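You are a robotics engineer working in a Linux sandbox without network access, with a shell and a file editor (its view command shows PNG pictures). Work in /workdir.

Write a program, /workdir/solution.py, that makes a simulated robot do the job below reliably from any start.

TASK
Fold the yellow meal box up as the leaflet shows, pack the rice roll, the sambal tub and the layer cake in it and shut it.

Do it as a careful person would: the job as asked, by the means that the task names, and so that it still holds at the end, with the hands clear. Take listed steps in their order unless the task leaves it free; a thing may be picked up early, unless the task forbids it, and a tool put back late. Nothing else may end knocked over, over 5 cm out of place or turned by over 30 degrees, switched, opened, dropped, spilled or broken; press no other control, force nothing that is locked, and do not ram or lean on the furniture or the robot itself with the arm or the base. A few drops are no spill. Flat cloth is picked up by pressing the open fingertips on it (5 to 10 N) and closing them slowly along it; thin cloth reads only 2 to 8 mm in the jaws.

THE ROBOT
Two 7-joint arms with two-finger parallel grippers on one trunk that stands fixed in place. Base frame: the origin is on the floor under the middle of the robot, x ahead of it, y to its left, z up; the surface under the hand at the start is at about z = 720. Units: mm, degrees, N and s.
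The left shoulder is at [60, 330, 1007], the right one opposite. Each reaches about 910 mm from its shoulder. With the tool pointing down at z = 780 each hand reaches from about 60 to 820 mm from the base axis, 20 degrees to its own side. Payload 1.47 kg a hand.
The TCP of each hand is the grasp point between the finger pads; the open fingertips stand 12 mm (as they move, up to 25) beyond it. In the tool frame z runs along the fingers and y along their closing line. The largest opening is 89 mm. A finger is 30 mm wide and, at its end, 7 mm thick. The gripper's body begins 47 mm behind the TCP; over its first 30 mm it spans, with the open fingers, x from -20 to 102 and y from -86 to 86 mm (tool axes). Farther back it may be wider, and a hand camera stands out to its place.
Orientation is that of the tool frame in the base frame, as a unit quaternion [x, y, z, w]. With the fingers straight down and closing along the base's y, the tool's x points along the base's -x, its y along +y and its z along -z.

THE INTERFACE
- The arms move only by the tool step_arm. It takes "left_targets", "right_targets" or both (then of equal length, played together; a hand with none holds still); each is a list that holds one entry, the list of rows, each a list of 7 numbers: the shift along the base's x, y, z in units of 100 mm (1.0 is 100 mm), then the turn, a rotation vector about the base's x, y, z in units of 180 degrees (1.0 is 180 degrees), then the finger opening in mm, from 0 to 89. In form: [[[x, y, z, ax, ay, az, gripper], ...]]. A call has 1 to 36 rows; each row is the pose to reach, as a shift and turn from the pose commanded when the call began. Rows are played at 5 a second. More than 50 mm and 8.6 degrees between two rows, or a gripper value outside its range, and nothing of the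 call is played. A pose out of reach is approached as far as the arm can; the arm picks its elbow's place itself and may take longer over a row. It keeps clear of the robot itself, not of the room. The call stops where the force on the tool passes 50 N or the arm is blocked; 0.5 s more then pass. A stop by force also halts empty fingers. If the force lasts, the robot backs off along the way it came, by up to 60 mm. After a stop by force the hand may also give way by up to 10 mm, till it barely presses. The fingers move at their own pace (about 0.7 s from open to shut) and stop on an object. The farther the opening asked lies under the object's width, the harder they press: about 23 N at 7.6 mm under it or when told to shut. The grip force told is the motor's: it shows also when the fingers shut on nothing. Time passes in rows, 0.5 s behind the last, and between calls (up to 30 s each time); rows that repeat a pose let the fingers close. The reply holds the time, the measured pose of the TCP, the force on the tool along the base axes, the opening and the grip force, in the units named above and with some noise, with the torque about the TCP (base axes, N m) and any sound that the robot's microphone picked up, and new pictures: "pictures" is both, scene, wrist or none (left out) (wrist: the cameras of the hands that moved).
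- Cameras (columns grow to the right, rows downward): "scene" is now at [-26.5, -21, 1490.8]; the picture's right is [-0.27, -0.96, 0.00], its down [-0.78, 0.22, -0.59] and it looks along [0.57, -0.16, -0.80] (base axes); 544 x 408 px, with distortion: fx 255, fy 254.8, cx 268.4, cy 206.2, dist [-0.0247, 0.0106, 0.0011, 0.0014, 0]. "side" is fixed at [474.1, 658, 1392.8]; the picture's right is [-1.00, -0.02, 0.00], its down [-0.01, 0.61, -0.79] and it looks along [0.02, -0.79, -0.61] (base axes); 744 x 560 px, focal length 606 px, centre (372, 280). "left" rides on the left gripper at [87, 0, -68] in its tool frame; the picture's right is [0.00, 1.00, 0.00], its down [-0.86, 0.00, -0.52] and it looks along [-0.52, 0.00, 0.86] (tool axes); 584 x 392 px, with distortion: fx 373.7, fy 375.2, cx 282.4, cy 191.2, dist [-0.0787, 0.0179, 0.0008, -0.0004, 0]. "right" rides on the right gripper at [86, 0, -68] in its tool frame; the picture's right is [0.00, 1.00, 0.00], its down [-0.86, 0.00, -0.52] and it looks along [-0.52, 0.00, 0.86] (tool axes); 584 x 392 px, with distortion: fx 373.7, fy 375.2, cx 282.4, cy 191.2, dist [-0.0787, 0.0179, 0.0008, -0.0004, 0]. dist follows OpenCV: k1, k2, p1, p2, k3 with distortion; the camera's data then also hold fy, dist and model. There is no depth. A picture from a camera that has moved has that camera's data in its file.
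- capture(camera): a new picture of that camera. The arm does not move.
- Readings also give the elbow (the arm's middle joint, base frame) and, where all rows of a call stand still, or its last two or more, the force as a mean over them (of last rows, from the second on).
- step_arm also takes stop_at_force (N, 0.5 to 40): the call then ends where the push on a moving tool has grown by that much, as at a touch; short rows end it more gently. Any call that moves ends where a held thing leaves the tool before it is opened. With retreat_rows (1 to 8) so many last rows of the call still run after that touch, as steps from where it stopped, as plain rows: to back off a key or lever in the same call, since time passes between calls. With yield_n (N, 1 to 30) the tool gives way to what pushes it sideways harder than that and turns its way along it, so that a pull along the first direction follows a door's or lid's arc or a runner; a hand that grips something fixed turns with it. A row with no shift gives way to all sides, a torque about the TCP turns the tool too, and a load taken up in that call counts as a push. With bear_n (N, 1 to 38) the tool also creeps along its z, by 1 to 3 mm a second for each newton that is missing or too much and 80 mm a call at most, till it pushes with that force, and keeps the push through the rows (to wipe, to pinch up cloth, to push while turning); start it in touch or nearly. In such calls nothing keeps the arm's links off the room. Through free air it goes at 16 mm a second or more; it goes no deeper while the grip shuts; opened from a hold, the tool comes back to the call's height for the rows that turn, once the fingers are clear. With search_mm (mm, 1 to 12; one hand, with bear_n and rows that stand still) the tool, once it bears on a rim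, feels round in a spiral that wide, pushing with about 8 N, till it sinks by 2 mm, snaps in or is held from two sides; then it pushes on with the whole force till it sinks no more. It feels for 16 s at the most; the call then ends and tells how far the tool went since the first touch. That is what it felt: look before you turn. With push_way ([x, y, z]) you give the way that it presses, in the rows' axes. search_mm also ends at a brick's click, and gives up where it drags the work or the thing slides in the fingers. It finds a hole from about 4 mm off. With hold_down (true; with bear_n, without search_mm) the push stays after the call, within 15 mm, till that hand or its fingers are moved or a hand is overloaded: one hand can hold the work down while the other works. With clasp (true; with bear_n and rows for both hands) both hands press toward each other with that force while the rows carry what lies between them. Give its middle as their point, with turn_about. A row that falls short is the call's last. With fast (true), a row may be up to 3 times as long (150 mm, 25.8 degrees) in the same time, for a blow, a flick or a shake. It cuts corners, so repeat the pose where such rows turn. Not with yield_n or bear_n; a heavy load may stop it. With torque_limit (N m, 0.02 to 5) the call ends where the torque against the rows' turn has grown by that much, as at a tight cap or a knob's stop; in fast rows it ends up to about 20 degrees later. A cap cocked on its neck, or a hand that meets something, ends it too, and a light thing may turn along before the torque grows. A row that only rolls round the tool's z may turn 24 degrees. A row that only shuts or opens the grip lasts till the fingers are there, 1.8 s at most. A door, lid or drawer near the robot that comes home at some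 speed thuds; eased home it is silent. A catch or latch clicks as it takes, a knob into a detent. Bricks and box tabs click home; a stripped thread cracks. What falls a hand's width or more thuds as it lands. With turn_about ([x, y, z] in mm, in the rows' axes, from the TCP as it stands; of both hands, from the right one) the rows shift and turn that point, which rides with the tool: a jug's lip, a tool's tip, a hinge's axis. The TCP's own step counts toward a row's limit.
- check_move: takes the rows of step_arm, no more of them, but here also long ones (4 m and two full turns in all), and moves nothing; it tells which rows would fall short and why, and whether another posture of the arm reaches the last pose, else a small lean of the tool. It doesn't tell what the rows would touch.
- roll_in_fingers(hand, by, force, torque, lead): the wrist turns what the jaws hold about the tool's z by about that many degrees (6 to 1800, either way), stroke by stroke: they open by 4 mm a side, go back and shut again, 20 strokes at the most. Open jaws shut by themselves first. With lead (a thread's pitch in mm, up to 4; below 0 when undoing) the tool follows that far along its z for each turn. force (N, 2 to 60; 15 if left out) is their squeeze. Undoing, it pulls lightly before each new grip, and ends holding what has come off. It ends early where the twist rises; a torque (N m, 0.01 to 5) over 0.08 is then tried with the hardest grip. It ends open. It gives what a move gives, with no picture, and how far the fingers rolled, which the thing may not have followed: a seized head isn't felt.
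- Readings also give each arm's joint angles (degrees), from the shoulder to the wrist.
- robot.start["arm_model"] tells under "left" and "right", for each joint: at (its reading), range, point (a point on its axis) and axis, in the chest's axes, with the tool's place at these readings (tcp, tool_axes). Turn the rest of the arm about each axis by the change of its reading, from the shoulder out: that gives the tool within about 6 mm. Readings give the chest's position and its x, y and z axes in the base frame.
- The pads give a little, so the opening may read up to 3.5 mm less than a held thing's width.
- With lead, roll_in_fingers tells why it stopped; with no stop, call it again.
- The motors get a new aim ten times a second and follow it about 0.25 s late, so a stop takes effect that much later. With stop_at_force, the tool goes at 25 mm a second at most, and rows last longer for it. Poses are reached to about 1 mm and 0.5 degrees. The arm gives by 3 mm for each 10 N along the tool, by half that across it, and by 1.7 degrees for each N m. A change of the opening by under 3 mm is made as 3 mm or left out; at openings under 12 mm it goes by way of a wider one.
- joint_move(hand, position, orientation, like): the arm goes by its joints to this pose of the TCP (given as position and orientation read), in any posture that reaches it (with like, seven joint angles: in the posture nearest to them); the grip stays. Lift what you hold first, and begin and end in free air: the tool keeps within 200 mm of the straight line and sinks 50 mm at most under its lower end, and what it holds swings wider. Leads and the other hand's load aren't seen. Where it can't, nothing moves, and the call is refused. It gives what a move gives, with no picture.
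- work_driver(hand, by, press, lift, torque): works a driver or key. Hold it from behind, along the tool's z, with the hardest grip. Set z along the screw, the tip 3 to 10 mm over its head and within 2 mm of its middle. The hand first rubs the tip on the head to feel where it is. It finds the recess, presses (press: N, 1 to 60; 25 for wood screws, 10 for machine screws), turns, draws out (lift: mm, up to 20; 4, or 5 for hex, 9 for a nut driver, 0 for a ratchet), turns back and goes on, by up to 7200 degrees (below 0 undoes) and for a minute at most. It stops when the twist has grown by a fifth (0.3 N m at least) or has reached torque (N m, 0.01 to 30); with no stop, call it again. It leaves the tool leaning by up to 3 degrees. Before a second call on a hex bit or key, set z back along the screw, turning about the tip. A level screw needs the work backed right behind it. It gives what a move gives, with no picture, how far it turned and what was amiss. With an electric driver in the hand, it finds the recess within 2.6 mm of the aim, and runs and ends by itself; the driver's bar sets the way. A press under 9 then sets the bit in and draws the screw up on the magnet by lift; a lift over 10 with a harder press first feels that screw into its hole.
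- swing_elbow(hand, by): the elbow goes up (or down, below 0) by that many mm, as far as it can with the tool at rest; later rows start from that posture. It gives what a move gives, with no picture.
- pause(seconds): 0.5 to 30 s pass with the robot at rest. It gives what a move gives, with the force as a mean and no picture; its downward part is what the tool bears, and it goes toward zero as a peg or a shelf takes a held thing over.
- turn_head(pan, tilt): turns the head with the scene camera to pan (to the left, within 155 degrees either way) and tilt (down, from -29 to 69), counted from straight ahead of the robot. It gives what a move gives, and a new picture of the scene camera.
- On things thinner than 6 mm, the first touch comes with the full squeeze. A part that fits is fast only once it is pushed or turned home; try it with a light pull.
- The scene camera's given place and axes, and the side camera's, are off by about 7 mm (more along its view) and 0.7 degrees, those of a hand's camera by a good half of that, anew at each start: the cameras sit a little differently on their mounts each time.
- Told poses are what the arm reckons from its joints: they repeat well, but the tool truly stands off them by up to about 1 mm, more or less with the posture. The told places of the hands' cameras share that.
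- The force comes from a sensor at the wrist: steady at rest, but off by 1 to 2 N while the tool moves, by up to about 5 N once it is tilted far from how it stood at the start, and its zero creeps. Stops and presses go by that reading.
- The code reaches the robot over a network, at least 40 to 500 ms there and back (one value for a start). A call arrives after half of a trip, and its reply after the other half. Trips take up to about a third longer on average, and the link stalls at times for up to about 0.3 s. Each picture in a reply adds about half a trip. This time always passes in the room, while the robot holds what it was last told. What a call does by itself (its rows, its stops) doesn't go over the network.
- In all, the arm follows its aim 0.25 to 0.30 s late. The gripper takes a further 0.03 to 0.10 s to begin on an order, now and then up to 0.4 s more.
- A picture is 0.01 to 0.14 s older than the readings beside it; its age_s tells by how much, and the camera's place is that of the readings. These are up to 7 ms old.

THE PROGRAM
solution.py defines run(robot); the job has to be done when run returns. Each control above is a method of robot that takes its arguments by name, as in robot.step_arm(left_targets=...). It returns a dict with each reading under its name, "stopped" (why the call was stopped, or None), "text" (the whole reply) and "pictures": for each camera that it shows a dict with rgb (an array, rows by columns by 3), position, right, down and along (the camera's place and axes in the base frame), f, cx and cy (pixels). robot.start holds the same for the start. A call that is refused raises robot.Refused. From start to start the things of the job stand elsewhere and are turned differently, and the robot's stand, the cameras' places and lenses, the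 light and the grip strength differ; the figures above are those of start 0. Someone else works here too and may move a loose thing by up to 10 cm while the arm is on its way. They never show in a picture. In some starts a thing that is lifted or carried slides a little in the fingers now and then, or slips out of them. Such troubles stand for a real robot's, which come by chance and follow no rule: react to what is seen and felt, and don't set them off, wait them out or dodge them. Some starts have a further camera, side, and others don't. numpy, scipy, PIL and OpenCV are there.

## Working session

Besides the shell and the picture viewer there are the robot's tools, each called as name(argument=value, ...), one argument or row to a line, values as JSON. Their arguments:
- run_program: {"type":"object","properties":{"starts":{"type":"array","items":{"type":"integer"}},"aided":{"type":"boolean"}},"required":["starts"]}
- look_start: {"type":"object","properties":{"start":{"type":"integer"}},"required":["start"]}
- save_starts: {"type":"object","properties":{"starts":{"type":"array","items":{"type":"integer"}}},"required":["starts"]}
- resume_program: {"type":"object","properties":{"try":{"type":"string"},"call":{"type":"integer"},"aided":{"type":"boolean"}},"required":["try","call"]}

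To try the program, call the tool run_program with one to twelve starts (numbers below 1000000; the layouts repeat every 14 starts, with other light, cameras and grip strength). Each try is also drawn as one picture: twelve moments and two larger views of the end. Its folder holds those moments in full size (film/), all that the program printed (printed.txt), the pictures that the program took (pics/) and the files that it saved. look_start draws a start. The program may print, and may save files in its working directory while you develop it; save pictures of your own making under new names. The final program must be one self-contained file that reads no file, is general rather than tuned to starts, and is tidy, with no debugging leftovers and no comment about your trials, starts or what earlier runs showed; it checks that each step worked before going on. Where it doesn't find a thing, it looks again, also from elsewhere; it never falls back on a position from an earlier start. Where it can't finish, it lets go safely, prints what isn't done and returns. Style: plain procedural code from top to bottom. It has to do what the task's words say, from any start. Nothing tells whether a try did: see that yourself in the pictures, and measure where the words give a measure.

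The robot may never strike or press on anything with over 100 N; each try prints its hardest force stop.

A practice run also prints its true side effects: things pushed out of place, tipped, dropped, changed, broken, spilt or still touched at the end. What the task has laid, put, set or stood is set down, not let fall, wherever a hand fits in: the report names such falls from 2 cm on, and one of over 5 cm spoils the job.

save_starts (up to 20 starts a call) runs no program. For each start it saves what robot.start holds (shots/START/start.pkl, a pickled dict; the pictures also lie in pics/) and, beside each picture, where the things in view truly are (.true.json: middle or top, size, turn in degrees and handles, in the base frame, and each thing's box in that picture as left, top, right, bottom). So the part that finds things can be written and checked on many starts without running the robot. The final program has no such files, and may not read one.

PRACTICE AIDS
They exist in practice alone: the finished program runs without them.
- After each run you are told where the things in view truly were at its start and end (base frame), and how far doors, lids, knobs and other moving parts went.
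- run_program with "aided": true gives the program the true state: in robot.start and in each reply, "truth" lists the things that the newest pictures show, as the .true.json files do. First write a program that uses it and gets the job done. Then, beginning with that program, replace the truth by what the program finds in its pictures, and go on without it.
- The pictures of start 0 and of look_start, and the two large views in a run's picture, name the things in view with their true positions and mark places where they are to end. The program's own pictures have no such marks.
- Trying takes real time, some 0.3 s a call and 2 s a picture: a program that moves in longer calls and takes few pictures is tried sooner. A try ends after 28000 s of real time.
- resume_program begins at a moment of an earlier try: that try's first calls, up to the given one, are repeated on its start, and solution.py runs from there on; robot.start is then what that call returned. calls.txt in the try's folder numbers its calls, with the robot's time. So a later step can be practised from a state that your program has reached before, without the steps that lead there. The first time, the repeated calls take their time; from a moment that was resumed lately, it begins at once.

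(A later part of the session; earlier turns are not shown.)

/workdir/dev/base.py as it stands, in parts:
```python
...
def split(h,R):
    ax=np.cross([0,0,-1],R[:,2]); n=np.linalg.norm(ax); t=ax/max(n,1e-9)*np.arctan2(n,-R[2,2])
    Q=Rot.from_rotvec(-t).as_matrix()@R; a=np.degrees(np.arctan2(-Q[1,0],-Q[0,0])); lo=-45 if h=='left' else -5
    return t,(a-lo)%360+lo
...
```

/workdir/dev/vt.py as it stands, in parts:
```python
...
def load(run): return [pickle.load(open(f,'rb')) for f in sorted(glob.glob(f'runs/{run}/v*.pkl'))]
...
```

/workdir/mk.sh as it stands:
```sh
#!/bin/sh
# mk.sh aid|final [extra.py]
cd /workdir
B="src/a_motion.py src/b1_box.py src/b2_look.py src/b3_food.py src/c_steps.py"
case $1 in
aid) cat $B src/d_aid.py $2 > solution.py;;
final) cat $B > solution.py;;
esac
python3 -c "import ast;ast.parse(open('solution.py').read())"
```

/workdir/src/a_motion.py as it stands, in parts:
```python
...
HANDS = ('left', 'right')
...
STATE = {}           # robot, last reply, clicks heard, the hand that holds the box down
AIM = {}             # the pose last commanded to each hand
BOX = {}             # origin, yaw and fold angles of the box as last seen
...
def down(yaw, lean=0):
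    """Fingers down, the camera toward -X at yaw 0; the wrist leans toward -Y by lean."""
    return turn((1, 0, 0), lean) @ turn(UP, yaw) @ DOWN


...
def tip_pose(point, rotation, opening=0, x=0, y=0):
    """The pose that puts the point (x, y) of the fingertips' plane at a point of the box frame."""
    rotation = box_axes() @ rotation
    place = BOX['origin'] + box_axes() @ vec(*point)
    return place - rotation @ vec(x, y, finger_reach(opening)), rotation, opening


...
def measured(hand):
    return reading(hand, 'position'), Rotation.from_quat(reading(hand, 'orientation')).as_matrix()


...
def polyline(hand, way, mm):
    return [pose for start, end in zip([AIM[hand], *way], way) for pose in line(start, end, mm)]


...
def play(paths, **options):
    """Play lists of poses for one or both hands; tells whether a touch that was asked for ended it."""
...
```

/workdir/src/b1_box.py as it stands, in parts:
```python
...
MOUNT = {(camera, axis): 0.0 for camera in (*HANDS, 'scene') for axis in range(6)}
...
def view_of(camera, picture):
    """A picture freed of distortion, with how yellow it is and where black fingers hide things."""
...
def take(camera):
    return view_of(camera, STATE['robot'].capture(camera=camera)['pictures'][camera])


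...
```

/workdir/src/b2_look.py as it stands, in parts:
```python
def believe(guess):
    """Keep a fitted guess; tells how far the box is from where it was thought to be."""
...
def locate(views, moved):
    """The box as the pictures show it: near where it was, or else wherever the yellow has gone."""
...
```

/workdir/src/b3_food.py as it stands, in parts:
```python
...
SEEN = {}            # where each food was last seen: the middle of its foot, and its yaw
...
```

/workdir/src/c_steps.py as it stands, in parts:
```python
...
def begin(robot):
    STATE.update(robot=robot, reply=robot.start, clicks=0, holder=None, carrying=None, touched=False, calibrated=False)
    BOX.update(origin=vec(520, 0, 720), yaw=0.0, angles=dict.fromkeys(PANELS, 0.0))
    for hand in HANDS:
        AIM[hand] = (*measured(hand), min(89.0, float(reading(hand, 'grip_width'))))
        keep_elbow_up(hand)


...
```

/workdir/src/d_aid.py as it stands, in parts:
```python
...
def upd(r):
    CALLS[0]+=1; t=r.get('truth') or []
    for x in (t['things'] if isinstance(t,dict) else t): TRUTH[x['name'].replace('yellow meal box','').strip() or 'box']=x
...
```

run_program(
  starts=[2,9,8,13,3,6,10],
  aided=true,
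)

```text
start 2: the program ran to its end; ended at 547 s after 272 calls; force stops 0; side effects: none; picture: runs/055_start2/film.png
truly, at the start (base frame, mm): yellow meal box middle [517.0, -142.0, 721.0], turned -12.0 degrees; rice roll middle [458.0, -441.0, 738.0], turned 91.0 degrees; yellow meal box inside top [517.0, -141.0, 723.0], turned -12.0 degrees; sambal tub middle [533.0, -439.0, 738.0], turned 91.0 degrees; layer cake middle [607.0, -437.0, 738.0], turned 91.0 degrees; yellow meal box left back ear middle [421.0, -16.0, 721.0], turned to 0.0 degrees (shut 90.0, open 0.0); yellow meal box left side middle [399.0, -117.0, 721.0], turned to -0.0 degrees (shut 90.0, open 0.0); yellow meal box back wall middle [539.0, -39.0, 721.0], turned to -0.0 degrees (shut 90.0, open 0.0); yellow meal box left lid wing middle [455.0, 86.0, 721.0], turned to 0.0 degrees (shut 90.0, open 0.0); yellow meal box lid middle [561.0, 59.0, 721.0], turned to 0.0 degrees (shut 90.0, open 0.0); yellow meal box left front ear middle [377.0, -217.0, 721.0], turned to -0.0 degrees (shut 90.0, open 0.0); serving tray middle [533.0, -439.0, 725.0], turned 91.0 degrees; yellow meal box front wall middle [494.0, -246.0, 721.0], turned to -0.0 degrees (shut 90.0, open 0.0); yellow meal box right back ear middle [656.0, -68.0, 721.0], turned to 0.0 degrees (shut 90.0, open 0.0); yellow meal box right side middle [635.0, -168.0, 721.0], turned to -0.0 degrees (shut 90.0, open 0.0); yellow meal box wall top middle [487.0, -277.0, 721.0], turned to -0.0 degrees (shut 90.0, open 0.0)
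truly, at the end (base frame, mm): yellow meal box middle [528.0, -63.0, 722.0], turned -17.0 degrees; rice roll middle [458.0, -441.0, 738.0], turned 91.0 degrees; yellow meal box inside top [529.0, -61.0, 723.0], turned -17.0 degrees; sambal tub middle [533.0, -439.0, 738.0], turned 91.0 degrees; layer cake middle [607.0, -437.0, 738.0], turned 91.0 degrees; yellow meal box left lid wing middle [509.0, 163.0, 744.0], turned to 92.8 degrees (shut 90.0, open 0.0); yellow meal box lid middle [590.0, 134.0, 721.0], turned to 0.0 degrees (shut 90.0, open 0.0); yellow meal box lid flap middle [619.0, 225.0, 722.0], turned to 0.1 degrees (shut 90.0, open 0.0); yellow meal box back wall middle [560.0, 38.0, 722.0], turned to -0.0 degrees (shut 90.0, open 0.0); yellow meal box right lid wing middle [695.0, 104.0, 722.0], turned to 0.1 degrees (shut 90.0, open 0.0); yellow meal box left back ear middle [491.0, 25.0, 750.0], turned to 91.6 degrees (shut 90.0, open 0.0); yellow meal box right back ear middle [608.0, -12.0, 750.0], turned to 92.0 degrees (shut 90.0, open 0.0); yellow meal box left side middle [441.0, -35.0, 751.0], turned to 90.3 degrees (shut 90.0, open 0.0); yellow meal box right side middle [615.0, -90.0, 751.0], turned to 91.3 degrees (shut 90.0, open 0.0); yellow meal box inner wall middle [507.0, -129.0, 751.0], turned to 90.2 degrees (shut 90.0, open 0.0); yellow meal box wall top middle [506.0, -133.0, 780.0], turned to 89.1 degrees (shut 90.0, open 0.0)
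truly, parts that move: yellow meal box left back ear turns from 90 (shut) to 0 (open) degrees: 0 at the start, -47.2 to 156.5 on the way, 91.6 at the end; yellow meal box left side turns from 90 (shut) to 0 (open) degrees: -0 at the start, -0 to 151.7 on the way, 90.3 at the end; yellow meal box back wall turns from 90 (shut) to 0 (open) degrees: -0 at the start, -0.2 to 4.3 on the way, -0 at the end; yellow meal box left lid wing turns from 90 (shut) to 0 (open) degrees: 0 at the start, 0 to 158.2 on the way, 92.8 at the end; yellow meal box lid turns from 90 (shut) to 0 (open) degrees: 0 at the start, 0 to 0.1 on the way, 0 at the end; yellow meal box left front ear turns from 90 (shut) to 0 (open) degrees: -0 at the start, -47.3 to 155.2 on the way, 89.6 at the end; yellow meal box front wall turns from 90 (shut) to 0 (open) degrees: -0 at the start, -0.1 to 90.5 on the way, 89.5 at the end; yellow meal box right back ear turns from 90 (shut) to 0 (open) degrees: 0 at the start, -68.2 to 157.1 on the way, 92 at the end
Trying to crease the right wing: a pose is out of reach
Trying to crease the right wing: a pose is out of reach
The hands could not be taken clear: a pose is out of reach
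Trying to crease the right wing: a pose is out of reach
The hands could not be taken clear: a pose is out of reach
Not done: crease the right wing, crease the flap, raise the back wall, pack the rice roll, pack the sambal tub, pack the layer cake, shut the lid

start 9: the program ran to its end; ended at 548 s after 279 calls; force stops 0; side effects: none; picture: runs/055_start9/film.png
truly, at the start (base frame, mm): yellow meal box middle [620.0, 27.0, 721.0], turned -22.0 degrees; rice roll middle [662.0, -292.0, 738.0], turned -7.0 degrees; yellow meal box inside top [621.0, 28.0, 723.0], turned -22.0 degrees; sambal tub middle [653.0, -366.0, 738.0], turned -7.0 degrees; layer cake middle [644.0, -441.0, 738.0], turned -7.0 degrees; yellow meal box left side middle [508.0, 71.0, 721.0], turned to -0.0 degrees (shut 90.0, open 0.0); yellow meal box left front ear middle [470.0, -24.0, 721.0], turned to -0.0 degrees (shut 90.0, open 0.0); serving tray middle [653.0, -366.0, 725.0], turned -7.0 degrees; yellow meal box left back ear middle [546.0, 166.0, 721.0], turned to 0.0 degrees (shut 90.0, open 0.0); yellow meal box front wall middle [581.0, -72.0, 721.0], turned to -0.0 degrees (shut 90.0, open 0.0); yellow meal box wall top middle [569.0, -102.0, 721.0], turned to -0.0 degrees (shut 90.0, open 0.0); yellow meal box inner wall middle [558.0, -131.0, 721.0], turned to -0.0 degrees (shut 90.0, open 0.0); yellow meal box back wall middle [659.0, 125.0, 721.0], turned to -0.0 degrees (shut 90.0, open 0.0); yellow meal box left lid wing middle [596.0, 262.0, 721.0], turned to 0.0 degrees (shut 90.0, open 0.0); yellow meal box right side middle [733.0, -18.0, 721.0], turned to -0.0 degrees (shut 90.0, open 0.0); yellow meal box right front ear middle [694.0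, -113.0, 721.0], turned to -0.0 degrees (shut 90.0, open 0.0)
truly, at the end (base frame, mm): yellow meal box middle [526.0, -62.0, 722.0], turned -18.0 degrees; rice roll middle [662.0, -292.0, 738.0], turned -7.0 degrees; yellow meal box inside top [526.0, -60.0, 723.0], turned -18.0 degrees; sambal tub middle [653.0, -366.0, 738.0], turned -7.0 degrees; layer cake middle [644.0, -441.0, 738.0], turned -7.0 degrees; yellow meal box left lid wing middle [510.0, 164.0, 744.0], turned to 93.4 degrees (shut 90.0, open 0.0); yellow meal box lid middle [590.0, 134.0, 721.0], turned to 0.0 degrees (shut 90.0, open 0.0); yellow meal box lid flap middle [620.0, 225.0, 722.0], turned to 0.1 degrees (shut 90.0, open 0.0); yellow meal box back wall middle [559.0, 38.0, 722.0], turned to -0.0 degrees (shut 90.0, open 0.0); yellow meal box right lid wing middle [695.0, 103.0, 722.0], turned to 0.1 degrees (shut 90.0, open 0.0); yellow meal box left back ear middle [490.0, 26.0, 750.0], turned to 91.7 degrees (shut 90.0, open 0.0); yellow meal box right back ear middle [607.0, -12.0, 750.0], turned to 91.3 degrees (shut 90.0, open 0.0); yellow meal box left side middle [439.0, -34.0, 751.0], turned to 90.4 degrees (shut 90.0, open 0.0); yellow meal box right side middle [612.0, -90.0, 751.0], turned to 91.2 degrees (shut 90.0, open 0.0); yellow meal box inner wall middle [504.0, -128.0, 751.0], turned to 89.8 degrees (shut 90.0, open 0.0); yellow meal box wall top middle [503.0, -132.0, 780.0], turned to 89.5 degrees (shut 90.0, open 0.0)
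truly, parts that move: yellow meal box left side turns from 90 (shut) to 0 (open) degrees: -0 at the start, -0 to 152.4 on the way, 90.4 at the end; yellow meal box left front ear turns from 90 (shut) to 0 (open) degrees: -0 at the start, -49.9 to 155 on the way, 89.6 at the end; yellow meal box left back ear turns from 90 (shut) to 0 (open) degrees: 0 at the start, -49.9 to 156.7 on the way, 91.7 at the end; yellow meal box front wall turns from 90 (shut) to 0 (open) degrees: -0 at the start, -0.4 to 90.5 on the way, 89.5 at the end; yellow meal box wall top turns from 90 (shut) to 0 (open) degrees: -0 at the start, -0 to 98.2 on the way, 89.5 at the end; yellow meal box inner wall turns from 90 (shut) to 0 (open) degrees: -0 at the start, -0 to 109.7 on the way, 89.8 at the end; yellow meal box back wall turns from 90 (shut) to 0 (open) degrees: -0 at the start, -0.3 to 5.1 on the way, -0 at the end; yellow meal box left lid wing turns from 90 (shut) to 0 (open) degrees: 0 at the start, 0 to 159.2 on the way, 93.4 at the end
Trying to crease the right wing: a pose is out of reach
The hands could not be taken clear: a pose is out of reach
Trying to crease the right wing: a pose is out of reach
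The hands could not be taken clear: a pose is out of reach
Trying to crease the right wing: a pose is out of reach
The hands could not be taken clear: a pose is out of reach
Not done: crease the right wing, crease the flap, raise the back wall, pack the rice roll, pack the sambal tub, pack the layer cake, shut the lid

start 8: the program ran to its end; ended at 798 s after 416 calls; force stops 0; side effects: none; picture: runs/055_start8/film.png
truly, at the start (base frame, mm): yellow meal box middle [483.0, -181.0, 721.0], turned 38.0 degrees; rice roll middle [411.0, -526.0, 738.0], turned 99.0 degrees; yellow meal box inside top [482.0, -179.0, 723.0], turned 38.0 degrees; sambal tub middle [485.0, -513.0, 738.0], turned 99.0 degrees; layer cake middle [559.0, -501.0, 738.0], turned 99.0 degrees; serving tray middle [485.0, -513.0, 725.0], turned 99.0 degrees; yellow meal box left front ear middle [451.0, -336.0, 721.0], turned to -0.0 degrees (shut 90.0, open 0.0); yellow meal box back wall middle [419.0, -97.0, 721.0], turned to -0.0 degrees (shut 90.0, open 0.0); yellow meal box right back ear middle [516.0, -26.0, 721.0], turned to 0.0 degrees (shut 90.0, open 0.0); yellow meal box lid middle [357.0, -18.0, 721.0], turned to -0.0 degrees (shut 90.0, open 0.0); yellow meal box right side middle [579.0, -107.0, 721.0], turned to -0.0 degrees (shut 90.0, open 0.0); yellow meal box right lid wing middle [441.0, 52.0, 721.0], turned to 0.0 degrees (shut 90.0, open 0.0); yellow meal box left side middle [388.0, -255.0, 721.0], turned to 0.0 degrees (shut 90.0, open 0.0); yellow meal box left back ear middle [325.0, -174.0, 721.0], turned to 0.0 degrees (shut 90.0, open 0.0); yellow meal box left lid wing middle [269.0, -82.0, 721.0], turned to 0.0 degrees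 (shut 90.0, open 0.0); yellow meal box front wall middle [548.0, -264.0, 721.0], turned to -0.0 degrees (shut 90.0, open 0.0)
truly, at the end (base frame, mm): yellow meal box middle [523.0, -63.0, 721.0], turned -14.0 degrees; rice roll middle [493.0, -56.0, 737.0], turned -104.0 degrees; yellow meal box inside top [523.0, -61.0, 723.0], turned -14.0 degrees; sambal tub middle [565.0, -35.0, 737.0], turned 28.0 degrees; layer cake middle [550.0, -96.0, 737.0], turned -104.0 degrees; yellow meal box right lid wing middle [606.0, -80.0, 756.0], turned to 96.8 degrees (shut 90.0, open 0.0); yellow meal box right side middle [611.0, -85.0, 751.0], turned to 91.2 degrees (shut 90.0, open 0.0); yellow meal box right front ear middle [565.0, -149.0, 750.0], turned to 89.6 degrees (shut 90.0, open 0.0); yellow meal box lid middle [525.0, -56.0, 778.0], turned to 93.4 degrees (shut 90.0, open 0.0); yellow meal box right back ear middle [600.0, -8.0, 750.0], turned to 91.0 degrees (shut 90.0, open 0.0); yellow meal box wall top middle [505.0, -134.0, 780.0], turned to 89.8 degrees (shut 90.0, open 0.0); yellow meal box lid flap middle [507.0, -126.0, 752.0], turned to 86.5 degrees (shut 90.0, open 0.0); yellow meal box inner wall middle [506.0, -131.0, 751.0], turned to 89.5 degrees (shut 90.0, open 0.0); yellow meal box front wall middle [504.0, -138.0, 751.0], turned to 89.5 degrees (shut 90.0, open 0.0); yellow meal box back wall middle [542.0, 12.0, 751.0], turned to 88.0 degrees (shut 90.0, open 0.0); yellow meal box left back ear middle [481.0, 23.0, 750.0], turned to 90.8 degrees (shut 90.0, open 0.0)
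truly, parts that move: yellow meal box left front ear turns from 90 (shut) to 0 (open) degrees: -0 at the start, -50 to 158.6 on the way, 89.6 at the end; yellow meal box back wall turns from 90 (shut) to 0 (open) degrees: -0 at the start, -0.3 to 90.5 on the way, 88 at the end; yellow meal box right back ear turns from 90 (shut) to 0 (open) degrees: 0 at the start, -68 to 156.9 on the way, 91 at the end; yellow meal box lid turns from 90 (shut) to 0 (open) degrees: -0 at the start, -0.6 to 93.4 on the way, 93.4 at the end; yellow meal box right side turns from 90 (shut) to 0 (open) degrees: -0 at the start, -0 to 157.8 on the way, 91.2 at the end; yellow meal box right lid wing turns from 90 (shut) to 0 (open) degrees: 0 at the start, 0 to 164.9 on the way, 96.8 at the end; yellow meal box left side turns from 90 (shut) to 0 (open) degrees: 0 at the start, 0 to 152.4 on the way, 90.4 at the end; yellow meal box left back ear turns from 90 (shut) to 0 (open) degrees: 0 at the start, -49.9 to 157.5 on the way, 90.8 at the end
The box is folded, packed and shut.

start 13: the program ran to its end; ended at 893 s after 435 calls; force stops 0; side effects: none; picture: runs/055_start13/film.png
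truly, at the start (base frame, mm): yellow meal box middle [466.0, -213.0, 721.0], turned 12.0 degrees; rice roll middle [574.0, -623.0, 738.0], turned -95.0 degrees; yellow meal box inside top [466.0, -211.0, 723.0], turned 12.0 degrees; sambal tub middle [499.0, -616.0, 738.0], turned -95.0 degrees; layer cake middle [424.0, -610.0, 738.0], turned -95.0 degrees; yellow meal box back wall middle [445.0, -109.0, 721.0], turned to -0.0 degrees (shut 90.0, open 0.0); yellow meal box lid middle [425.0, -11.0, 721.0], turned to -0.0 degrees (shut 90.0, open 0.0); yellow meal box right back ear middle [564.0, -88.0, 721.0], turned to 0.0 degrees (shut 90.0, open 0.0); yellow meal box right lid wing middle [531.0, 14.0, 721.0], turned to 0.0 degrees (shut 90.0, open 0.0); yellow meal box left back ear middle [328.0, -136.0, 721.0], turned to 0.0 degrees (shut 90.0, open 0.0); yellow meal box left lid wing middle [317.0, -29.0, 721.0], turned to 0.0 degrees (shut 90.0, open 0.0); yellow meal box right side middle [584.0, -189.0, 721.0], turned to -0.0 degrees (shut 90.0, open 0.0); yellow meal box lid flap middle [406.0, 83.0, 721.0], turned to -0.0 degrees (shut 90.0, open 0.0); yellow meal box left side middle [348.0, -237.0, 721.0], turned to -0.0 degrees (shut 90.0, open 0.0); yellow meal box left front ear middle [369.0, -337.0, 721.0], turned to -0.0 degrees (shut 90.0, open 0.0); yellow meal box front wall middle [487.0, -316.0, 721.0], turned to -0.0 degrees (shut 90.0, open 0.0)
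truly, at the end (base frame, mm): yellow meal box middle [548.0, -57.0, 721.0], turned -13.0 degrees; rice roll middle [516.0, -48.0, 737.0], turned 78.0 degrees; yellow meal box inside top [548.0, -55.0, 723.0], turned -13.0 degrees; sambal tub middle [589.0, -28.0, 737.0], turned -152.0 degrees; layer cake middle [576.0, -86.0, 737.0], turned 78.0 degrees; yellow meal box right lid wing middle [631.0, -71.0, 756.0], turned to 97.1 degrees (shut 90.0, open 0.0); yellow meal box right side middle [637.0, -76.0, 751.0], turned to 91.2 degrees (shut 90.0, open 0.0); yellow meal box right front ear middle [592.0, -142.0, 750.0], turned to 89.6 degrees (shut 90.0, open 0.0); yellow meal box lid middle [549.0, -50.0, 778.0], turned to 93.0 degrees (shut 90.0, open 0.0); yellow meal box right back ear middle [624.0, 1.0, 750.0], turned to 91.1 degrees (shut 90.0, open 0.0); yellow meal box wall top middle [532.0, -128.0, 780.0], turned to 89.4 degrees (shut 90.0, open 0.0); yellow meal box lid flap middle [534.0, -120.0, 753.0], turned to 86.9 degrees (shut 90.0, open 0.0); yellow meal box inner wall middle [533.0, -125.0, 751.0], turned to 89.9 degrees (shut 90.0, open 0.0); yellow meal box front wall middle [531.0, -132.0, 751.0], turned to 89.5 degrees (shut 90.0, open 0.0); yellow meal box back wall middle [565.0, 19.0, 751.0], turned to 88.0 degrees (shut 90.0, open 0.0); yellow meal box left back ear middle [503.0, 28.0, 750.0], turned to 90.9 degrees (shut 90.0, open 0.0)
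truly, parts that move: yellow meal box back wall turns from 90 (shut) to 0 (open) degrees: -0 at the start, -0.2 to 90.5 on the way, 88 at the end; yellow meal box lid turns from 90 (shut) to 0 (open) degrees: -0 at the start, -0.9 to 93 on the way, 93 at the end; yellow meal box right back ear turns from 90 (shut) to 0 (open) degrees: 0 at the start, -68.2 to 156.5 on the way, 91.1 at the end; yellow meal box right lid wing turns from 90 (shut) to 0 (open) degrees: 0 at the start, 0 to 165 on the way, 97.1 at the end; yellow meal box left back ear turns from 90 (shut) to 0 (open) degrees: 0 at the start, -47.6 to 156.1 on the way, 90.9 at the end; yellow meal box left lid wing turns from 90 (shut) to 0 (open) degrees: 0 at the start, 0 to 157.8 on the way, 92.5 at the end; yellow meal box right side turns from 90 (shut) to 0 (open) degrees: -0 at the start, -0 to 157.9 on the way, 91.2 at the end; yellow meal box lid flap turns from 90 (shut) to 0 (open) degrees: -0 at the start, -0 to 113.3 on the way, 86.9 at the end
Trying to fold in the front ears: a pose is out of reach
The box is folded, packed and shut.

start 3: the program ran to its end; ended at 886 s after 406 calls; force stops 0; side effects: none; picture: runs/055_start3/film.png
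truly, at the start (base frame, mm): yellow meal box middle [544.0, -16.0, 721.0], turned 5.0 degrees; rice roll middle [539.0, -304.0, 738.0], turned 25.0 degrees; yellow meal box inside top [544.0, -14.0, 723.0], turned 5.0 degrees; sambal tub middle [571.0, -372.0, 738.0], turned 25.0 degrees; layer cake middle [603.0, -440.0, 738.0], turned 25.0 degrees; yellow meal box left side middle [424.0, -26.0, 721.0], turned to -0.0 degrees (shut 90.0, open 0.0); yellow meal box back wall middle [535.0, 89.0, 721.0], turned to -0.0 degrees (shut 90.0, open 0.0); yellow meal box front wall middle [553.0, -122.0, 721.0], turned to -0.0 degrees (shut 90.0, open 0.0); yellow meal box left back ear middle [416.0, 76.0, 721.0], turned to 0.0 degrees (shut 90.0, open 0.0); yellow meal box left front ear middle [433.0, -129.0, 721.0], turned to -0.0 degrees (shut 90.0, open 0.0); yellow meal box wall top middle [556.0, -154.0, 721.0], turned to -0.0 degrees (shut 90.0, open 0.0); yellow meal box right side middle [665.0, -6.0, 721.0], turned to -0.0 degrees (shut 90.0, open 0.0); yellow meal box inner wall middle [559.0, -186.0, 721.0], turned to -0.0 degrees (shut 90.0, open 0.0); yellow meal box right back ear middle [656.0, 96.0, 721.0], turned to 0.0 degrees (shut 90.0, open 0.0); yellow meal box right front ear middle [673.0, -108.0, 721.0], turned to -0.0 degrees (shut 90.0, open 0.0); yellow meal box lid middle [527.0, 189.0, 721.0], turned to 0.0 degrees (shut 90.0, open 0.0)
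truly, at the end (base frame, mm): yellow meal box middle [520.0, -65.0, 721.0], turned -14.0 degrees; rice roll middle [488.0, -62.0, 737.0], turned -104.0 degrees; yellow meal box inside top [521.0, -63.0, 723.0], turned -14.0 degrees; sambal tub middle [563.0, -37.0, 737.0], turned -34.0 degrees; layer cake middle [547.0, -99.0, 737.0], turned -104.0 degrees; yellow meal box right lid wing middle [603.0, -81.0, 755.0], turned to 97.0 degrees (shut 90.0, open 0.0); yellow meal box right side middle [608.0, -87.0, 751.0], turned to 91.3 degrees (shut 90.0, open 0.0); yellow meal box right front ear middle [562.0, -151.0, 750.0], turned to 89.6 degrees (shut 90.0, open 0.0); yellow meal box lid middle [522.0, -58.0, 778.0], turned to 93.6 degrees (shut 90.0, open 0.0); yellow meal box right back ear middle [598.0, -10.0, 750.0], turned to 91.1 degrees (shut 90.0, open 0.0); yellow meal box wall top middle [502.0, -136.0, 780.0], turned to 89.2 degrees (shut 90.0, open 0.0); yellow meal box lid flap middle [504.0, -128.0, 751.0], turned to 86.3 degrees (shut 90.0, open 0.0); yellow meal box inner wall middle [503.0, -132.0, 751.0], turned to 90.1 degrees (shut 90.0, open 0.0); yellow meal box front wall middle [501.0, -139.0, 751.0], turned to 89.5 degrees (shut 90.0, open 0.0); yellow meal box back wall middle [539.0, 11.0, 751.0], turned to 88.0 degrees (shut 90.0, open 0.0); yellow meal box left back ear middle [478.0, 21.0, 750.0], turned to 90.8 degrees (shut 90.0, open 0.0)
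truly, parts that move: yellow meal box left side turns from 90 (shut) to 0 (open) degrees: -0 at the start, -0 to 151.9 on the way, 90.4 at the end; yellow meal box back wall turns from 90 (shut) to 0 (open) degrees: -0 at the start, -0.4 to 90.5 on the way, 88 at the end; yellow meal box front wall turns from 90 (shut) to 0 (open) degrees: -0 at the start, -0.6 to 90.5 on the way, 89.5 at the end; yellow meal box left back ear turns from 90 (shut) to 0 (open) degrees: 0 at the start, -48.1 to 155.9 on the way, 90.8 at the end; yellow meal box left front ear turns from 90 (shut) to 0 (open) degrees: -0 at the start, -48.1 to 156.7 on the way, 89.6 at the end; yellow meal box wall top turns from 90 (shut) to 0 (open) degrees: -0 at the start, -0.1 to 98.3 on the way, 89.2 at the end; yellow meal box right side turns from 90 (shut) to 0 (open) degrees: -0 at the start, -0 to 157.9 on the way, 91.3 at the end; yellow meal box inner wall turns from 90 (shut) to 0 (open) degrees: -0 at the start, -0 to 109.4 on the way, 90.1 at the end
The box is folded, packed and shut.

start 6: the program ran to its end; ended at 836 s after 401 calls; force stops 0; side effects: none; picture: runs/055_start6/film.png
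truly, at the start (base frame, mm): yellow meal box middle [622.0, -18.0, 721.0], turned -11.0 degrees; rice roll middle [495.0, -417.0, 738.0], turned 139.0 degrees; yellow meal box inside top [623.0, -17.0, 723.0], turned -11.0 degrees; sambal tub middle [544.0, -361.0, 738.0], turned 139.0 degrees; layer cake middle [594.0, -304.0, 738.0], turned 139.0 degrees; yellow meal box left side middle [504.0, 5.0, 721.0], turned to -0.0 degrees (shut 90.0, open 0.0); yellow meal box left back ear middle [523.0, 105.0, 721.0], turned to 0.0 degrees (shut 90.0, open 0.0); yellow meal box left front ear middle [485.0, -96.0, 721.0], turned to -0.0 degrees (shut 90.0, open 0.0); yellow meal box back wall middle [642.0, 86.0, 721.0], turned to -0.0 degrees (shut 90.0, open 0.0); serving tray middle [544.0, -361.0, 725.0], turned 139.0 degrees; yellow meal box front wall middle [602.0, -122.0, 721.0], turned to -0.0 degrees (shut 90.0, open 0.0); yellow meal box left lid wing middle [555.0, 208.0, 721.0], turned to 0.0 degrees (shut 90.0, open 0.0); yellow meal box wall top middle [596.0, -154.0, 721.0], turned to -0.0 degrees (shut 90.0, open 0.0); yellow meal box lid middle [661.0, 184.0, 721.0], turned to 0.0 degrees (shut 90.0, open 0.0); yellow meal box inner wall middle [590.0, -185.0, 721.0], turned to 0.0 degrees (shut 90.0, open 0.0); yellow meal box right side middle [741.0, -41.0, 721.0], turned to -0.0 degrees (shut 90.0, open 0.0)
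truly, at the end (base frame, mm): yellow meal box middle [526.0, -60.0, 721.0], turned -14.0 degrees; rice roll middle [495.0, -56.0, 737.0], turned 76.0 degrees; yellow meal box inside top [526.0, -58.0, 723.0], turned -14.0 degrees; sambal tub middle [569.0, -32.0, 737.0], turned 20.0 degrees; layer cake middle [554.0, -93.0, 737.0], turned 76.0 degrees; yellow meal box right lid wing middle [609.0, -77.0, 756.0], turned to 96.9 degrees (shut 90.0, open 0.0); yellow meal box right side middle [614.0, -82.0, 751.0], turned to 91.3 degrees (shut 90.0, open 0.0); yellow meal box right front ear middle [567.0, -146.0, 750.0], turned to 89.6 degrees (shut 90.0, open 0.0); yellow meal box lid middle [528.0, -53.0, 778.0], turned to 93.1 degrees (shut 90.0, open 0.0); yellow meal box right back ear middle [604.0, -5.0, 750.0], turned to 91.3 degrees (shut 90.0, open 0.0); yellow meal box wall top middle [508.0, -131.0, 780.0], turned to 88.9 degrees (shut 90.0, open 0.0); yellow meal box lid flap middle [510.0, -123.0, 752.0], turned to 86.8 degrees (shut 90.0, open 0.0); yellow meal box inner wall middle [509.0, -127.0, 751.0], turned to 90.4 degrees (shut 90.0, open 0.0); yellow meal box front wall middle [507.0, -134.0, 751.0], turned to 89.5 degrees (shut 90.0, open 0.0); yellow meal box back wall middle [545.0, 15.0, 751.0], turned to 88.0 degrees (shut 90.0, open 0.0); yellow meal box left back ear middle [485.0, 26.0, 750.0], turned to 91.1 degrees (shut 90.0, open 0.0)
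truly, parts that move: yellow meal box left side turns from 90 (shut) to 0 (open) degrees: -0 at the start, -0 to 153.2 on the way, 91 at the end; yellow meal box left back ear turns from 90 (shut) to 0 (open) degrees: 0 at the start, -52.7 to 156.4 on the way, 91.1 at the end; yellow meal box left front ear turns from 90 (shut) to 0 (open) degrees: -0 at the start, -52.8 to 157.5 on the way, 89.6 at the end; yellow meal box back wall turns from 90 (shut) to 0 (open) degrees: -0 at the start, -0.2 to 90.5 on the way, 88 at the end; yellow meal box front wall turns from 90 (shut) to 0 (open) degrees: -0 at the start, -0.4 to 90.5 on the way, 89.5 at the end; yellow meal box left lid wing turns from 90 (shut) to 0 (open) degrees: 0 at the start, 0 to 157.4 on the way, 92.3 at the end; yellow meal box wall top turns from 90 (shut) to 0 (open) degrees: -0 at the start, -0 to 98.6 on the way, 88.9 at the end; yellow meal box lid turns from 90 (shut) to 0 (open) degrees: 0 at the start, -1.3 to 93.1 on the way, 93.1 at the end
The box is folded, packed and shut.

start 10: the program ran to its end; ended at 836 s after 409 calls; force stops 0; side effects: none; picture: runs/055_start10/film.png
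truly, at the start (base frame, mm): yellow meal box middle [584.0, -13.0, 721.0], turned -7.0 degrees; rice roll middle [645.0, -272.0, 738.0], turned 3.0 degrees; yellow meal box inside top [585.0, -11.0, 723.0], turned -7.0 degrees; sambal tub middle [650.0, -347.0, 738.0], turned 3.0 degrees; layer cake middle [654.0, -422.0, 738.0], turned 3.0 degrees; yellow meal box left back ear middle [478.0, 104.0, 721.0], turned to 0.0 degrees (shut 90.0, open 0.0); yellow meal box left side middle [465.0, 2.0, 721.0], turned to -0.0 degrees (shut 90.0, open 0.0); yellow meal box left lid wing middle [502.0, 209.0, 721.0], turned to 0.0 degrees (shut 90.0, open 0.0); yellow meal box back wall middle [598.0, 92.0, 721.0], turned to -0.0 degrees (shut 90.0, open 0.0); yellow meal box left front ear middle [452.0, -100.0, 721.0], turned to -0.0 degrees (shut 90.0, open 0.0); yellow meal box lid middle [610.0, 192.0, 721.0], turned to 0.0 degrees (shut 90.0, open 0.0); yellow meal box inner wall middle [563.0, -182.0, 721.0], turned to 0.0 degrees (shut 90.0, open 0.0); yellow meal box wall top middle [567.0, -150.0, 721.0], turned to -0.0 degrees (shut 90.0, open 0.0); yellow meal box front wall middle [571.0, -118.0, 721.0], turned to -0.0 degrees (shut 90.0, open 0.0); serving tray middle [650.0, -347.0, 725.0], turned 3.0 degrees; yellow meal box right back ear middle [717.0, 74.0, 721.0], turned to 0.0 degrees (shut 90.0, open 0.0)
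truly, at the end (base frame, mm): yellow meal box middle [523.0, -60.0, 721.0], turned -14.0 degrees; rice roll middle [493.0, -52.0, 737.0], turned -103.0 degrees; yellow meal box inside top [523.0, -58.0, 723.0], turned -14.0 degrees; sambal tub middle [565.0, -32.0, 737.0], turned -55.0 degrees; layer cake middle [550.0, -92.0, 737.0], turned -103.0 degrees; yellow meal box right lid wing middle [606.0, -76.0, 756.0], turned to 97.1 degrees (shut 90.0, open 0.0); yellow meal box right side middle [611.0, -82.0, 751.0], turned to 91.2 degrees (shut 90.0, open 0.0); yellow meal box right front ear middle [565.0, -146.0, 750.0], turned to 89.6 degrees (shut 90.0, open 0.0); yellow meal box lid middle [525.0, -53.0, 778.0], turned to 93.1 degrees (shut 90.0, open 0.0); yellow meal box right back ear middle [600.0, -5.0, 750.0], turned to 91.6 degrees (shut 90.0, open 0.0); yellow meal box wall top middle [505.0, -131.0, 780.0], turned to 89.5 degrees (shut 90.0, open 0.0); yellow meal box lid flap middle [507.0, -123.0, 752.0], turned to 86.8 degrees (shut 90.0, open 0.0); yellow meal box inner wall middle [506.0, -128.0, 751.0], turned to 89.8 degrees (shut 90.0, open 0.0); yellow meal box front wall middle [505.0, -135.0, 751.0], turned to 89.5 degrees (shut 90.0, open 0.0); yellow meal box back wall middle [542.0, 15.0, 751.0], turned to 88.0 degrees (shut 90.0, open 0.0); yellow meal box left back ear middle [481.0, 25.0, 750.0], turned to 91.3 degrees (shut 90.0, open 0.0)
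truly, parts that move: yellow meal box left back ear turns from 90 (shut) to 0 (open) degrees: 0 at the start, -53.7 to 157.3 on the way, 91.3 at the end; yellow meal box left side turns from 90 (shut) to 0 (open) degrees: -0 at the start, -0 to 153.5 on the way, 91.1 at the end; yellow meal box left lid wing turns from 90 (shut) to 0 (open) degrees: 0 at the start, 0 to 157.1 on the way, 92.1 at the end; yellow meal box back wall turns from 90 (shut) to 0 (open) degrees: -0 at the start, -0.2 to 90.5 on the way, 88 at the end; yellow meal box left front ear turns from 90 (shut) to 0 (open) degrees: -0 at the start, -53.7 to 156.9 on the way, 89.6 at the end; yellow meal box lid turns from 90 (shut) to 0 (open) degrees: 0 at the start, -0.9 to 93.1 on the way, 93.1 at the end; yellow meal box inner wall turns from 90 (shut) to 0 (open) degrees: 0 at the start, 0 to 109.3 on the way, 89.8 at the end; yellow meal box wall top turns from 90 (shut) to 0 (open) degrees: -0 at the start, -0 to 98.6 on the way, 89.5 at the end
The box is folded, packed and shut.
```

```bash
cd /workdir; for s in 2; do grep -n -A14 -m1 "== crease the right wing" runs/055_start$s/trace.txt | sed 's/Ls=.*box=/box=/' | cut -c1-300;  n=$(grep -A1 -m1 "== crease the right wing" runs/055_start$s/trace.txt | tail -1 | cut -d' ' -f1); awk -v n=$n '$1>=n && $1<=n+14' runs/055_start$s/q.txt | sed 's/\.[0-9]//g; s/, /,/g'; done; grep -n -B3 "short by" runs/055_start13/trace.txt | cut -c1-330
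```

```text
205:== crease the right wing
206-232 477s lift_hands<take_places l[-123,225,129]F[0,0,0]g89/0 r[30,226,15]F[1,-1,2]g0/23 box=[-4, -2, 2],0.7,0  
207-233 478s lift_hands<take_places l[-123,225,136]F[0,0,0]g89/0 r[30,225,128]F[0,-2,1]g0/23 box=[-4, -2, 2],0.7,0  
208-234 480s take_places<hold_box l[-134,259,136]F[0,0,0]g89/0 r[102,0,129]F[1,-1,2]g0/23 box=[-4, -2, 2],0.7,0  
209-235 487s travel<take_places l[87,330,129]F[0,0,0]g89/0 r[4,-44,130]F[0,0,0]g0/23 box=[-4, -2, 2],0.7,0  
210-236 488s keep_elbow_up<travel l[87,330,129]F[0,0,0]g89/0 r[4,-44,130]F[0,0,0]g0/22 box=[-4, -2, 2],0.7,0 left hand out of reach, approached as far as the arm can: row 1 
211-237 490s keep_elbow_up<travel l[87,330,128]F[0,0,0]g89/0 r[3,-43,130]F[0,0,0]g0/23 box=[-4, -2, 2],0.7,0 right hand out of reach, approached as far as the arm can: row 1 
212-238 491s take_places<hold_box l[121,225,128]F[0,0,0]g89/0 r[-31,63,130]F[0,0,0]g0/23 box=[-4, -2, 2],0.7,0  
213-240 494s travel<press l[125,225,128]F[0,0,0]g89/0 r[-30,227,13]F[1,-1,1]g0/23 box=[1, -1, 2],0.7,0  
214-241 496s keep_elbow_up<travel l[125,225,128]F[0,0,0]g89/0 r[-30,227,13]F[1,-1,2]g0/23 box=[1, -1, 2],0.7,0 right hand out of reach, approached as far as the arm can: row 1 
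215-242 498s press<hold_box l[124,225,129]F[0,0,0]g89/0 r[-31,225,5]F[-2,-4,33]g0/23 box=[0, 0, 2],-0.3,0  
216-244 500s travel<crack l[154,225,94]F[0,0,0]g0/23 r[-32,225,5]F[-2,-5,33]g0/23 box=[0, 0, 2],-0.2,0 left hand out of reach, approached as far as the arm can: row 3 (row 3: the arm is stretched; short by 8.0 mm and 0.0 degrees) 
217-245 502s lift_hands<let_go l[154,225,93]F[0,0,0]g0/23 r[-31,226,14]F[1,-1,1]g0/23 box=[0, -1, 2],0.8,0  
218-246 504s lift_hands<let_go l[152,225,125]F[0,0,0]g0/23 r[-31,226,129]F[1,-1,1]g0/23 box=[0, -1, 2],0.8,0  
219-== crease the right wing
232 [-36,7,55,130,-8,45,-172] [138,335,1293] [25,54,15,81,17,22,34] [296,-200,1134]
233 [-37,5,55,130,-6,46,-174] [132,331,1296] [26,42,13,82,16,33,39] [267,-215,1186]
234 [-65,8,80,132,-11,46,-175] [128,355,1296] [-2,25,19,109,30,34,9] [229,-318,1252]
235 [-3,46,19,69,-14,67,-1] [306,326,1173] [-10,18,38,114,-14,52,-126] [193,-321,1273]
236 [6,45,3,69,-2,66,-7] [302,298,1177] [-10,18,38,114,-14,52,-126] [193,-321,1273]
237 [6,44,3,69,-2,65,-7] [302,298,1177] [13,14,12,114,-4,50,-133] [177,-289,1277]
238 [16,52,4,55,-3,71,1] [313,253,1142] [22,25,15,100,-7,55,-120] [211,-252,1251]
240 [16,52,4,55,-3,71,1] [313,253,1142] [21,50,23,94,2,12,-131] [290,-215,1154]
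241 [16,52,4,55,-3,71,1] [313,253,1142] [28,49,16,94,19,13,-143] [276,-196,1161]
242 [16,52,4,55,-3,71,1] [313,253,1142] [28,50,16,93,18,13,-142] [279,-194,1157]
244 [17,75,3,17,-3,86,0] [342,237,1028] [28,50,16,93,18,13,-142] [279,-194,1157]
245 [17,76,3,17,-3,86,0] [342,237,1025] [27,48,17,94,17,13,-142] [277,-197,1161]
246 [17,70,1,22,-1,86,0] [338,238,1054] [29,35,13,95,18,25,-137] [236,-213,1215]
104-122 254s fold_ear<fold_ears l[-19,57,2]F[2,3,14]g0/21 r[-86,-47,22]F[0,0,0]g17/0 Ls=88 Rs=92 Lfe=162 Rfe=93 Lbe=-24 Rbe=-37 T=1 I=1 box=[0, -2, 1],-0.3,0  
105-123 260s pause<fold_ear l[-19,57,2]F[1,3,14]g0/22 r[-86,-48,22]F[0,-1,0]g17/0 Ls=88 Rs=92 Lfe=162 Rfe=93 Lbe=-24 Rbe=-37 T=1 I=1 box=[-1, -3, 1],-0.3,0  
106-124 264s fold_ear<fold_ears l[-19,57,2]F[1,3,14]g0/22 r[-54,-47,42]F[0,0,0]g89/0 Ls=90 Rs=92 Lfe=96 Rfe=93 Lbe=-24 Rbe=-37 T=1 I=1 box=[-1, -3, 1],-0.3,0  
107:125 265s fold_ear<fold_ears l[-19,57,2]F[1,3,14]g0/22 r[-54,-47,85]F[0,0,0]g89/0 Ls=90 Rs=92 Lfe=96 Rfe=93 Lbe=-24 Rbe=-37 T=1 I=1 box=[-1, -3, 1],-0.3,0 right hand out of reach, approached as far as the arm can: row 3 (row 3: the arm would meet the other arm; short by 10.0 mm and 0.0 degrees) 
```

```bash
cd /workdir; cat > dev/pos.py <<'E'
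import pickle,glob,sys,re,numpy as np
for d in sys.argv[1:]:
    fs=sorted(glob.glob(d+'/state*.pkl'),key=lambda f:int(re.search(r'state(\d+)',f)[1]))
    print(d[5:],' '.join('%.0f,%.0f,%.0f'%(*b['origin'][:2],b['yaw']) for b in (pickle.load(open(f,'rb'))[1] for f in fs)))
E
python3 dev/pos.py runs/055_*; for d in runs/055_*; do python3 - $d <<'E'
import sys,re,numpy as np
d=sys.argv[1]; step={}; cur=''
for l in open(d+'/trace.txt'):
    if l.startswith('=='): cur=l[3:].strip()[-10:]
    else: step[int(l.split()[0])]=cur
m={}
for l in open(d+'/q.txt'):
    n=int(l.split()[0]); a=[np.array(eval(x)) for x in re.findall(r'\[.*?\]',l)]
    for h,q in (('L',a[0]),('R',a[2])):
        if q[3]<50: m[h+' '+step.get(n,'')]=min(m.get(h+' '+step.get(n,''),99),round(q[3]))
print(d[5:],m)
E
done
```

```text
055_start10 517,50,-14 519,50,-14 520,50,-14 519,49,-14 521,50,-14 522,49,-14 523,52,-14 523,-58,-14 528,-57,-14 524,-58,-14 524,-59,-14 524,-60,-14 525,-60,-14 525,-60,-14 525,-60,-14 523,-62,-14
055_start13 515,18,-14 518,18,-13 519,19,-14 518,17,-14 551,59,-13 548,56,-13 547,56,-12 548,56,-12 548,-54,-12 553,-54,-12 549,-54,-12 550,-54,-12 549,-55,-12 552,-55,-12 552,-55,-12 552,-55,-12 548,-57,-12
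055_start2 520,50,-16 522,49,-16 524,49,-16 522,49,-17 524,49,-16 525,49,-16 526,49,-17 527,-62,-18 532,-63,-18 528,-62,-18 528,-62,-18 528,-62,-18
055_start3 517,49,-13 518,49,-13 519,49,-14 517,49,-14 519,49,-14 519,49,-14 520,47,-14 520,-65,-14 522,-64,-14 520,-64,-14 520,-64,-14 520,-65,-14 522,-64,-14 522,-64,-14 522,-64,-14 520,-65,-14
055_start6 519,52,-15 521,52,-14 523,52,-15 521,52,-15 524,53,-15 525,53,-14 526,54,-14 526,-56,-15 530,-57,-14 526,-57,-14 526,-58,-14 527,-58,-14 528,-58,-14 528,-59,-14 528,-58,-14 526,-61,-14
055_start8 514,49,-13 516,50,-13 519,50,-13 516,50,-13 519,52,-12 520,50,-12 521,49,-13 522,-62,-14 526,-62,-14 522,-62,-14 522,-63,-14 523,-63,-14 523,-62,-13 524,-62,-13 523,-62,-13 522,-63,-14
055_start9 521,51,-17 524,50,-17 524,51,-18 523,51,-18 526,52,-18 526,51,-17 526,50,-18 525,-62,-18 529,-62,-18 526,-62,-18 526,-62,-18 526,-63,-18
055_start10 {'R right side': 44}
055_start13 {'L  back ears': 49, 'L right wing': 30, 'L  back wall': 44, 'L  rice roll': 44}
055_start2 {'R right side': 47, 'L right wing': 15}
055_start3 {'R right side': 44}
055_start6 {'R right side': 42, 'L right wing': 47}
055_start8 {'R right side': 45}
055_start9 {'R right side': 48, 'L right wing': 17}
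```

```bash
cd /workdir; awk '/== fold in the front ears/{c++} c==1' runs/055_start13/trace.txt | cut -c1-200 | head -24; grep "front ears" runs/055_start13/looks.txt
```

```text
== fold in the front ears
90 175s lift_hands<take_places l[-50,1,13]F[0,0,0]g0/22 r[140,2,130]F[0,0,0]g89/0 Ls=89 Rs=93 Lfe=-24 Rfe=-37 Lbe=-24 Rbe=-37 box=[0, 0, 2],-0.3,0  
91 176s lift_hands<take_places l[-49,0,126]F[0,0,0]g0/23 r[140,1,138]F[-1,0,0]g89/0 Ls=89 Rs=93 Lfe=-24 Rfe=-37 Lbe=-24 Rbe=-37 box=[0, 0, 2],-0.3,0  
92 178s take_places<hold_box l[-81,127,126]F[0,0,0]g0/23 r[176,-149,138]F[0,0,1]g89/0 Ls=89 Rs=93 Lfe=-24 Rfe=-37 Lbe=-24 Rbe=-37 box=[0, 0, 2],-0.3,0  
93 186s travel<take_places l[-9,144,129]F[0,0,0]g0/23 r[9,-190,130]F[0,0,0]g89/0 Ls=89 Rs=93 Lfe=-24 Rfe=-37 Lbe=-24 Rbe=-37 box=[0, 0, 2],-0.3,0  
94 187s keep_elbow_up<travel l[-10,144,129]F[0,0,0]g0/23 r[9,-190,130]F[0,0,0]g89/0 Ls=89 Rs=93 Lfe=-24 Rfe=-37 Lbe=-24 Rbe=-37 box=[0, 0, 2],-0.3,0 left hand out of reach, approached as far as the ar
95 188s take_places<hold_box l[0,103,129]F[0,0,0]g0/23 r[-1,-148,130]F[-1,0,0]g89/0 Ls=89 Rs=93 Lfe=-24 Rfe=-37 Lbe=-24 Rbe=-37 box=[0, 0, 2],-0.3,0  
97 192s travel<press l[1,103,11]F[0,0,0]g0/22 r[-1,-150,130]F[-1,0,0]g89/0 Ls=89 Rs=93 Lfe=-24 Rfe=-37 Lbe=-24 Rbe=-37 box=[0, 0, 2],-0.1,0  
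98 193s keep_elbow_up<travel l[0,103,11]F[0,0,0]g0/23 r[-1,-150,130]F[0,0,0]g89/0 Ls=89 Rs=93 Lfe=-24 Rfe=-37 Lbe=-24 Rbe=-37 box=[0, 0, 2],-0.1,0 left hand out of reach, approached as far as the arm 
99 194s press<hold_box l[-2,103,2]F[-3,1,15]g0/22 r[-1,-150,130]F[0,0,0]g89/0 Ls=89 Rs=93 Lfe=-24 Rfe=-37 Lbe=-24 Rbe=-37 box=[0, 0, 1],-0.1,0  
101 197s travel<fold_ear l[-2,103,2]F[-3,1,15]g0/22 r[172,-123,22]F[0,0,0]g50/0 Ls=89 Rs=93 Lfe=-24 Rfe=-37 Lbe=-24 Rbe=-37 box=[0, 0, 1],-0.1,0  
102 202s fold_ear<fold_ears l[-2,103,2]F[-3,1,15]g0/22 r[86,-52,22]F[-1,-1,0]g50/0 Ls=89 Rs=88 Lfe=-24 Rfe=140 Lbe=-24 Rbe=-37 T=1 box=[0, 0, 2],-0.1,0  
103 204s fold_ear<fold_ears l[-2,103,2]F[-3,1,15]g0/22 r[76,-53,22]F[1,2,-1]g33/2 Ls=89 Rs=91 Lfe=-24 Rfe=140 Lbe=-24 Rbe=-37 T=1 box=[0, 0, 2],-0.1,0  
104 205s fold_ear<fold_ears l[-2,103,2]F[-3,1,15]g0/22 r[83,-49,22]F[2,-1,0]g19/2 Ls=89 Rs=92 Lfe=-24 Rfe=159 Lbe=-24 Rbe=-37 T=1 box=[0, 0, 2],-0.1,0  
105 211s pause<fold_ear l[-2,103,2]F[-3,1,15]g0/22 r[83,-49,22]F[2,-1,0]g20/1 Ls=89 Rs=92 Lfe=-24 Rfe=159 Lbe=-24 Rbe=-37 T=1 box=[0, 0, 2],-0.1,0  
106 214s fold_ear<fold_ears l[-2,103,2]F[-3,1,15]g0/22 r[52,-48,42]F[-1,0,0]g89/0 Ls=89 Rs=92 Lfe=-24 Rfe=94 Lbe=-24 Rbe=-37 T=1 box=[-1, -1, 1],-1.1,0  
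107 216s fold_ear<fold_ears l[-2,103,2]F[-3,0,14]g0/22 r[53,-48,95]F[0,0,0]g89/0 Ls=89 Rs=92 Lfe=-24 Rfe=94 Lbe=-24 Rbe=-37 T=1 box=[-1, -1, 1],-1.1,0  
108 218s travel<fold_ears l[-1,103,2]F[-3,1,15]g0/22 r[-1,-149,130]F[0,1,0]g89/0 Ls=89 Rs=92 Lfe=-24 Rfe=94 Lbe=-24 Rbe=-37 T=1 box=[-1, -1, 1],-1.1,0  
110 221s travel<fold_ear l[-1,103,2]F[-3,1,15]g0/22 r[-173,-122,22]F[-1,0,0]g50/0 Ls=89 Rs=92 Lfe=-24 Rfe=94 Lbe=-24 Rbe=-37 T=1 box=[0, 0, 1],-0.7,0  
111 227s fold_ear<fold_ears l[2,111,4]F[1,10,16]g0/22 r[-84,-62,23]F[-3,-19,8]g51/1 Ls=105 Rs=92 Lfe=48 Rfe=93 Lbe=-24 Rbe=-37 F=-16 T=6 I=5 B=5 box=[11, 36, 8],-2.7,5  
112 228s fold_ear<fold_ears l[2,111,4]F[1,10,16]g0/22 r[-77,-61,23]F[-7,-18,10]g33/0 Ls=104 Rs=92 Lfe=48 Rfe=93 Lbe=-24 Rbe=-37 F=-15 T=7 I=4 B=4 box=[11, 38, 7],-3.7,4  
113 229s fold_ear<fold_ears l[1,110,3]F[1,9,15]g0/22 r[-83,-54,22]F[-5,-12,5]g21/0 Ls=96 Rs=92 Lfe=56 Rfe=93 Lbe=-24 Rbe=-37 F=-7 T=3 I=2 B=2 box=[9, 39, 4],-4.7,2  
114 235s pause<fold_ear l[1,110,3]F[1,8,14]g0/22 r[-84,-53,22]F[-5,-11,4]g21/0 Ls=96 Rs=92 Lfe=57 Rfe=93 Lbe=-24 Rbe=-37 F=-6 T=3 I=2 B=2 box=[9, 39, 4],-4.7,2  
115 239s fold_ear<fold_ears l[2,107,2]F[3,4,13]g0/22 r[-53,-47,42]F[-1,0,0]g88/0 Ls=90 Rs=92 Lfe=42 Rfe=93 Lbe=-24 Rbe=-37 T=1 I=1 box=[21, 48, 1],1.3,0  
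v20 the front ears sup98/169 sh1 e0.3,0.4,0.1 Rfe=-38(-37) Lfe=-25(-24) 1.1s
v21 the front ears sup98/168 sh0 e0.3,0.4,0.1 0.1s
v22 the front ears sup98/161 sh1 e0.4,0.2,0.7 Rfe=96(94) 0.6s
v23 the front ears sup96/129 sh54 e0.6,1.5,0.3 Lfe=43(42) 1.4s
v25 the front ears sup90/149 sh16 e1.2,0.5,0.2 Rfe=99(93) Lfe=99(96) 2.3s
v26 the front ears sup92/150 sh0 e0.6,0.2,0.2 0.1s
```

```bash
cd /workdir; cat > dev/x2.py <<'E'

def restore(robot,path):
    begin(robot); a,b,m,s,st=pickle.load(open(path,'rb')); AIM.update(a); BOX.update(b); MOUNT.update(m); SEEN.update(s); STATE.update(st)
def run(robot):
    upd(robot.start)
    STATE.update(robot=robot, reply=robot.start, clicks=0, holder=None, carrying=None, touched=True, calibrated=True)
    v=pickle.load(open('/workdir/runs/055_start13/v022.pkl','rb')); BOX.update(v['box']); MOUNT.update(v['mount'])
    believe(locate([view_of('right',v['pic'])],{'right front ear':91}))
    for h in HANDS: AIM[h]=(*measured(h),50)
    hand='right'; side,end=-1,-1; rotation=down(90)
    def pad(inward, beyond, opening=50, height=22):
        return tip_pose((side * (91.5 - inward), end * (73.3 + beyond), height), rotation, opening, y=-side * np.sign(rotation[0, 1]) * opening / 2)
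    AIM['right']=pad(-56,50)
    P=polyline(hand,[pad(-5, 50), pad(20, 44), pad(36, 30), pad(42, 15), pad(42, 0)],8)
    for k in range(0,len(P),2):
        play({hand:P[k:k+2]})
        if k in (8,12): take('right'); take('left')
E
./mk.sh aid dev/x2.py
```

```text
(no output)
```

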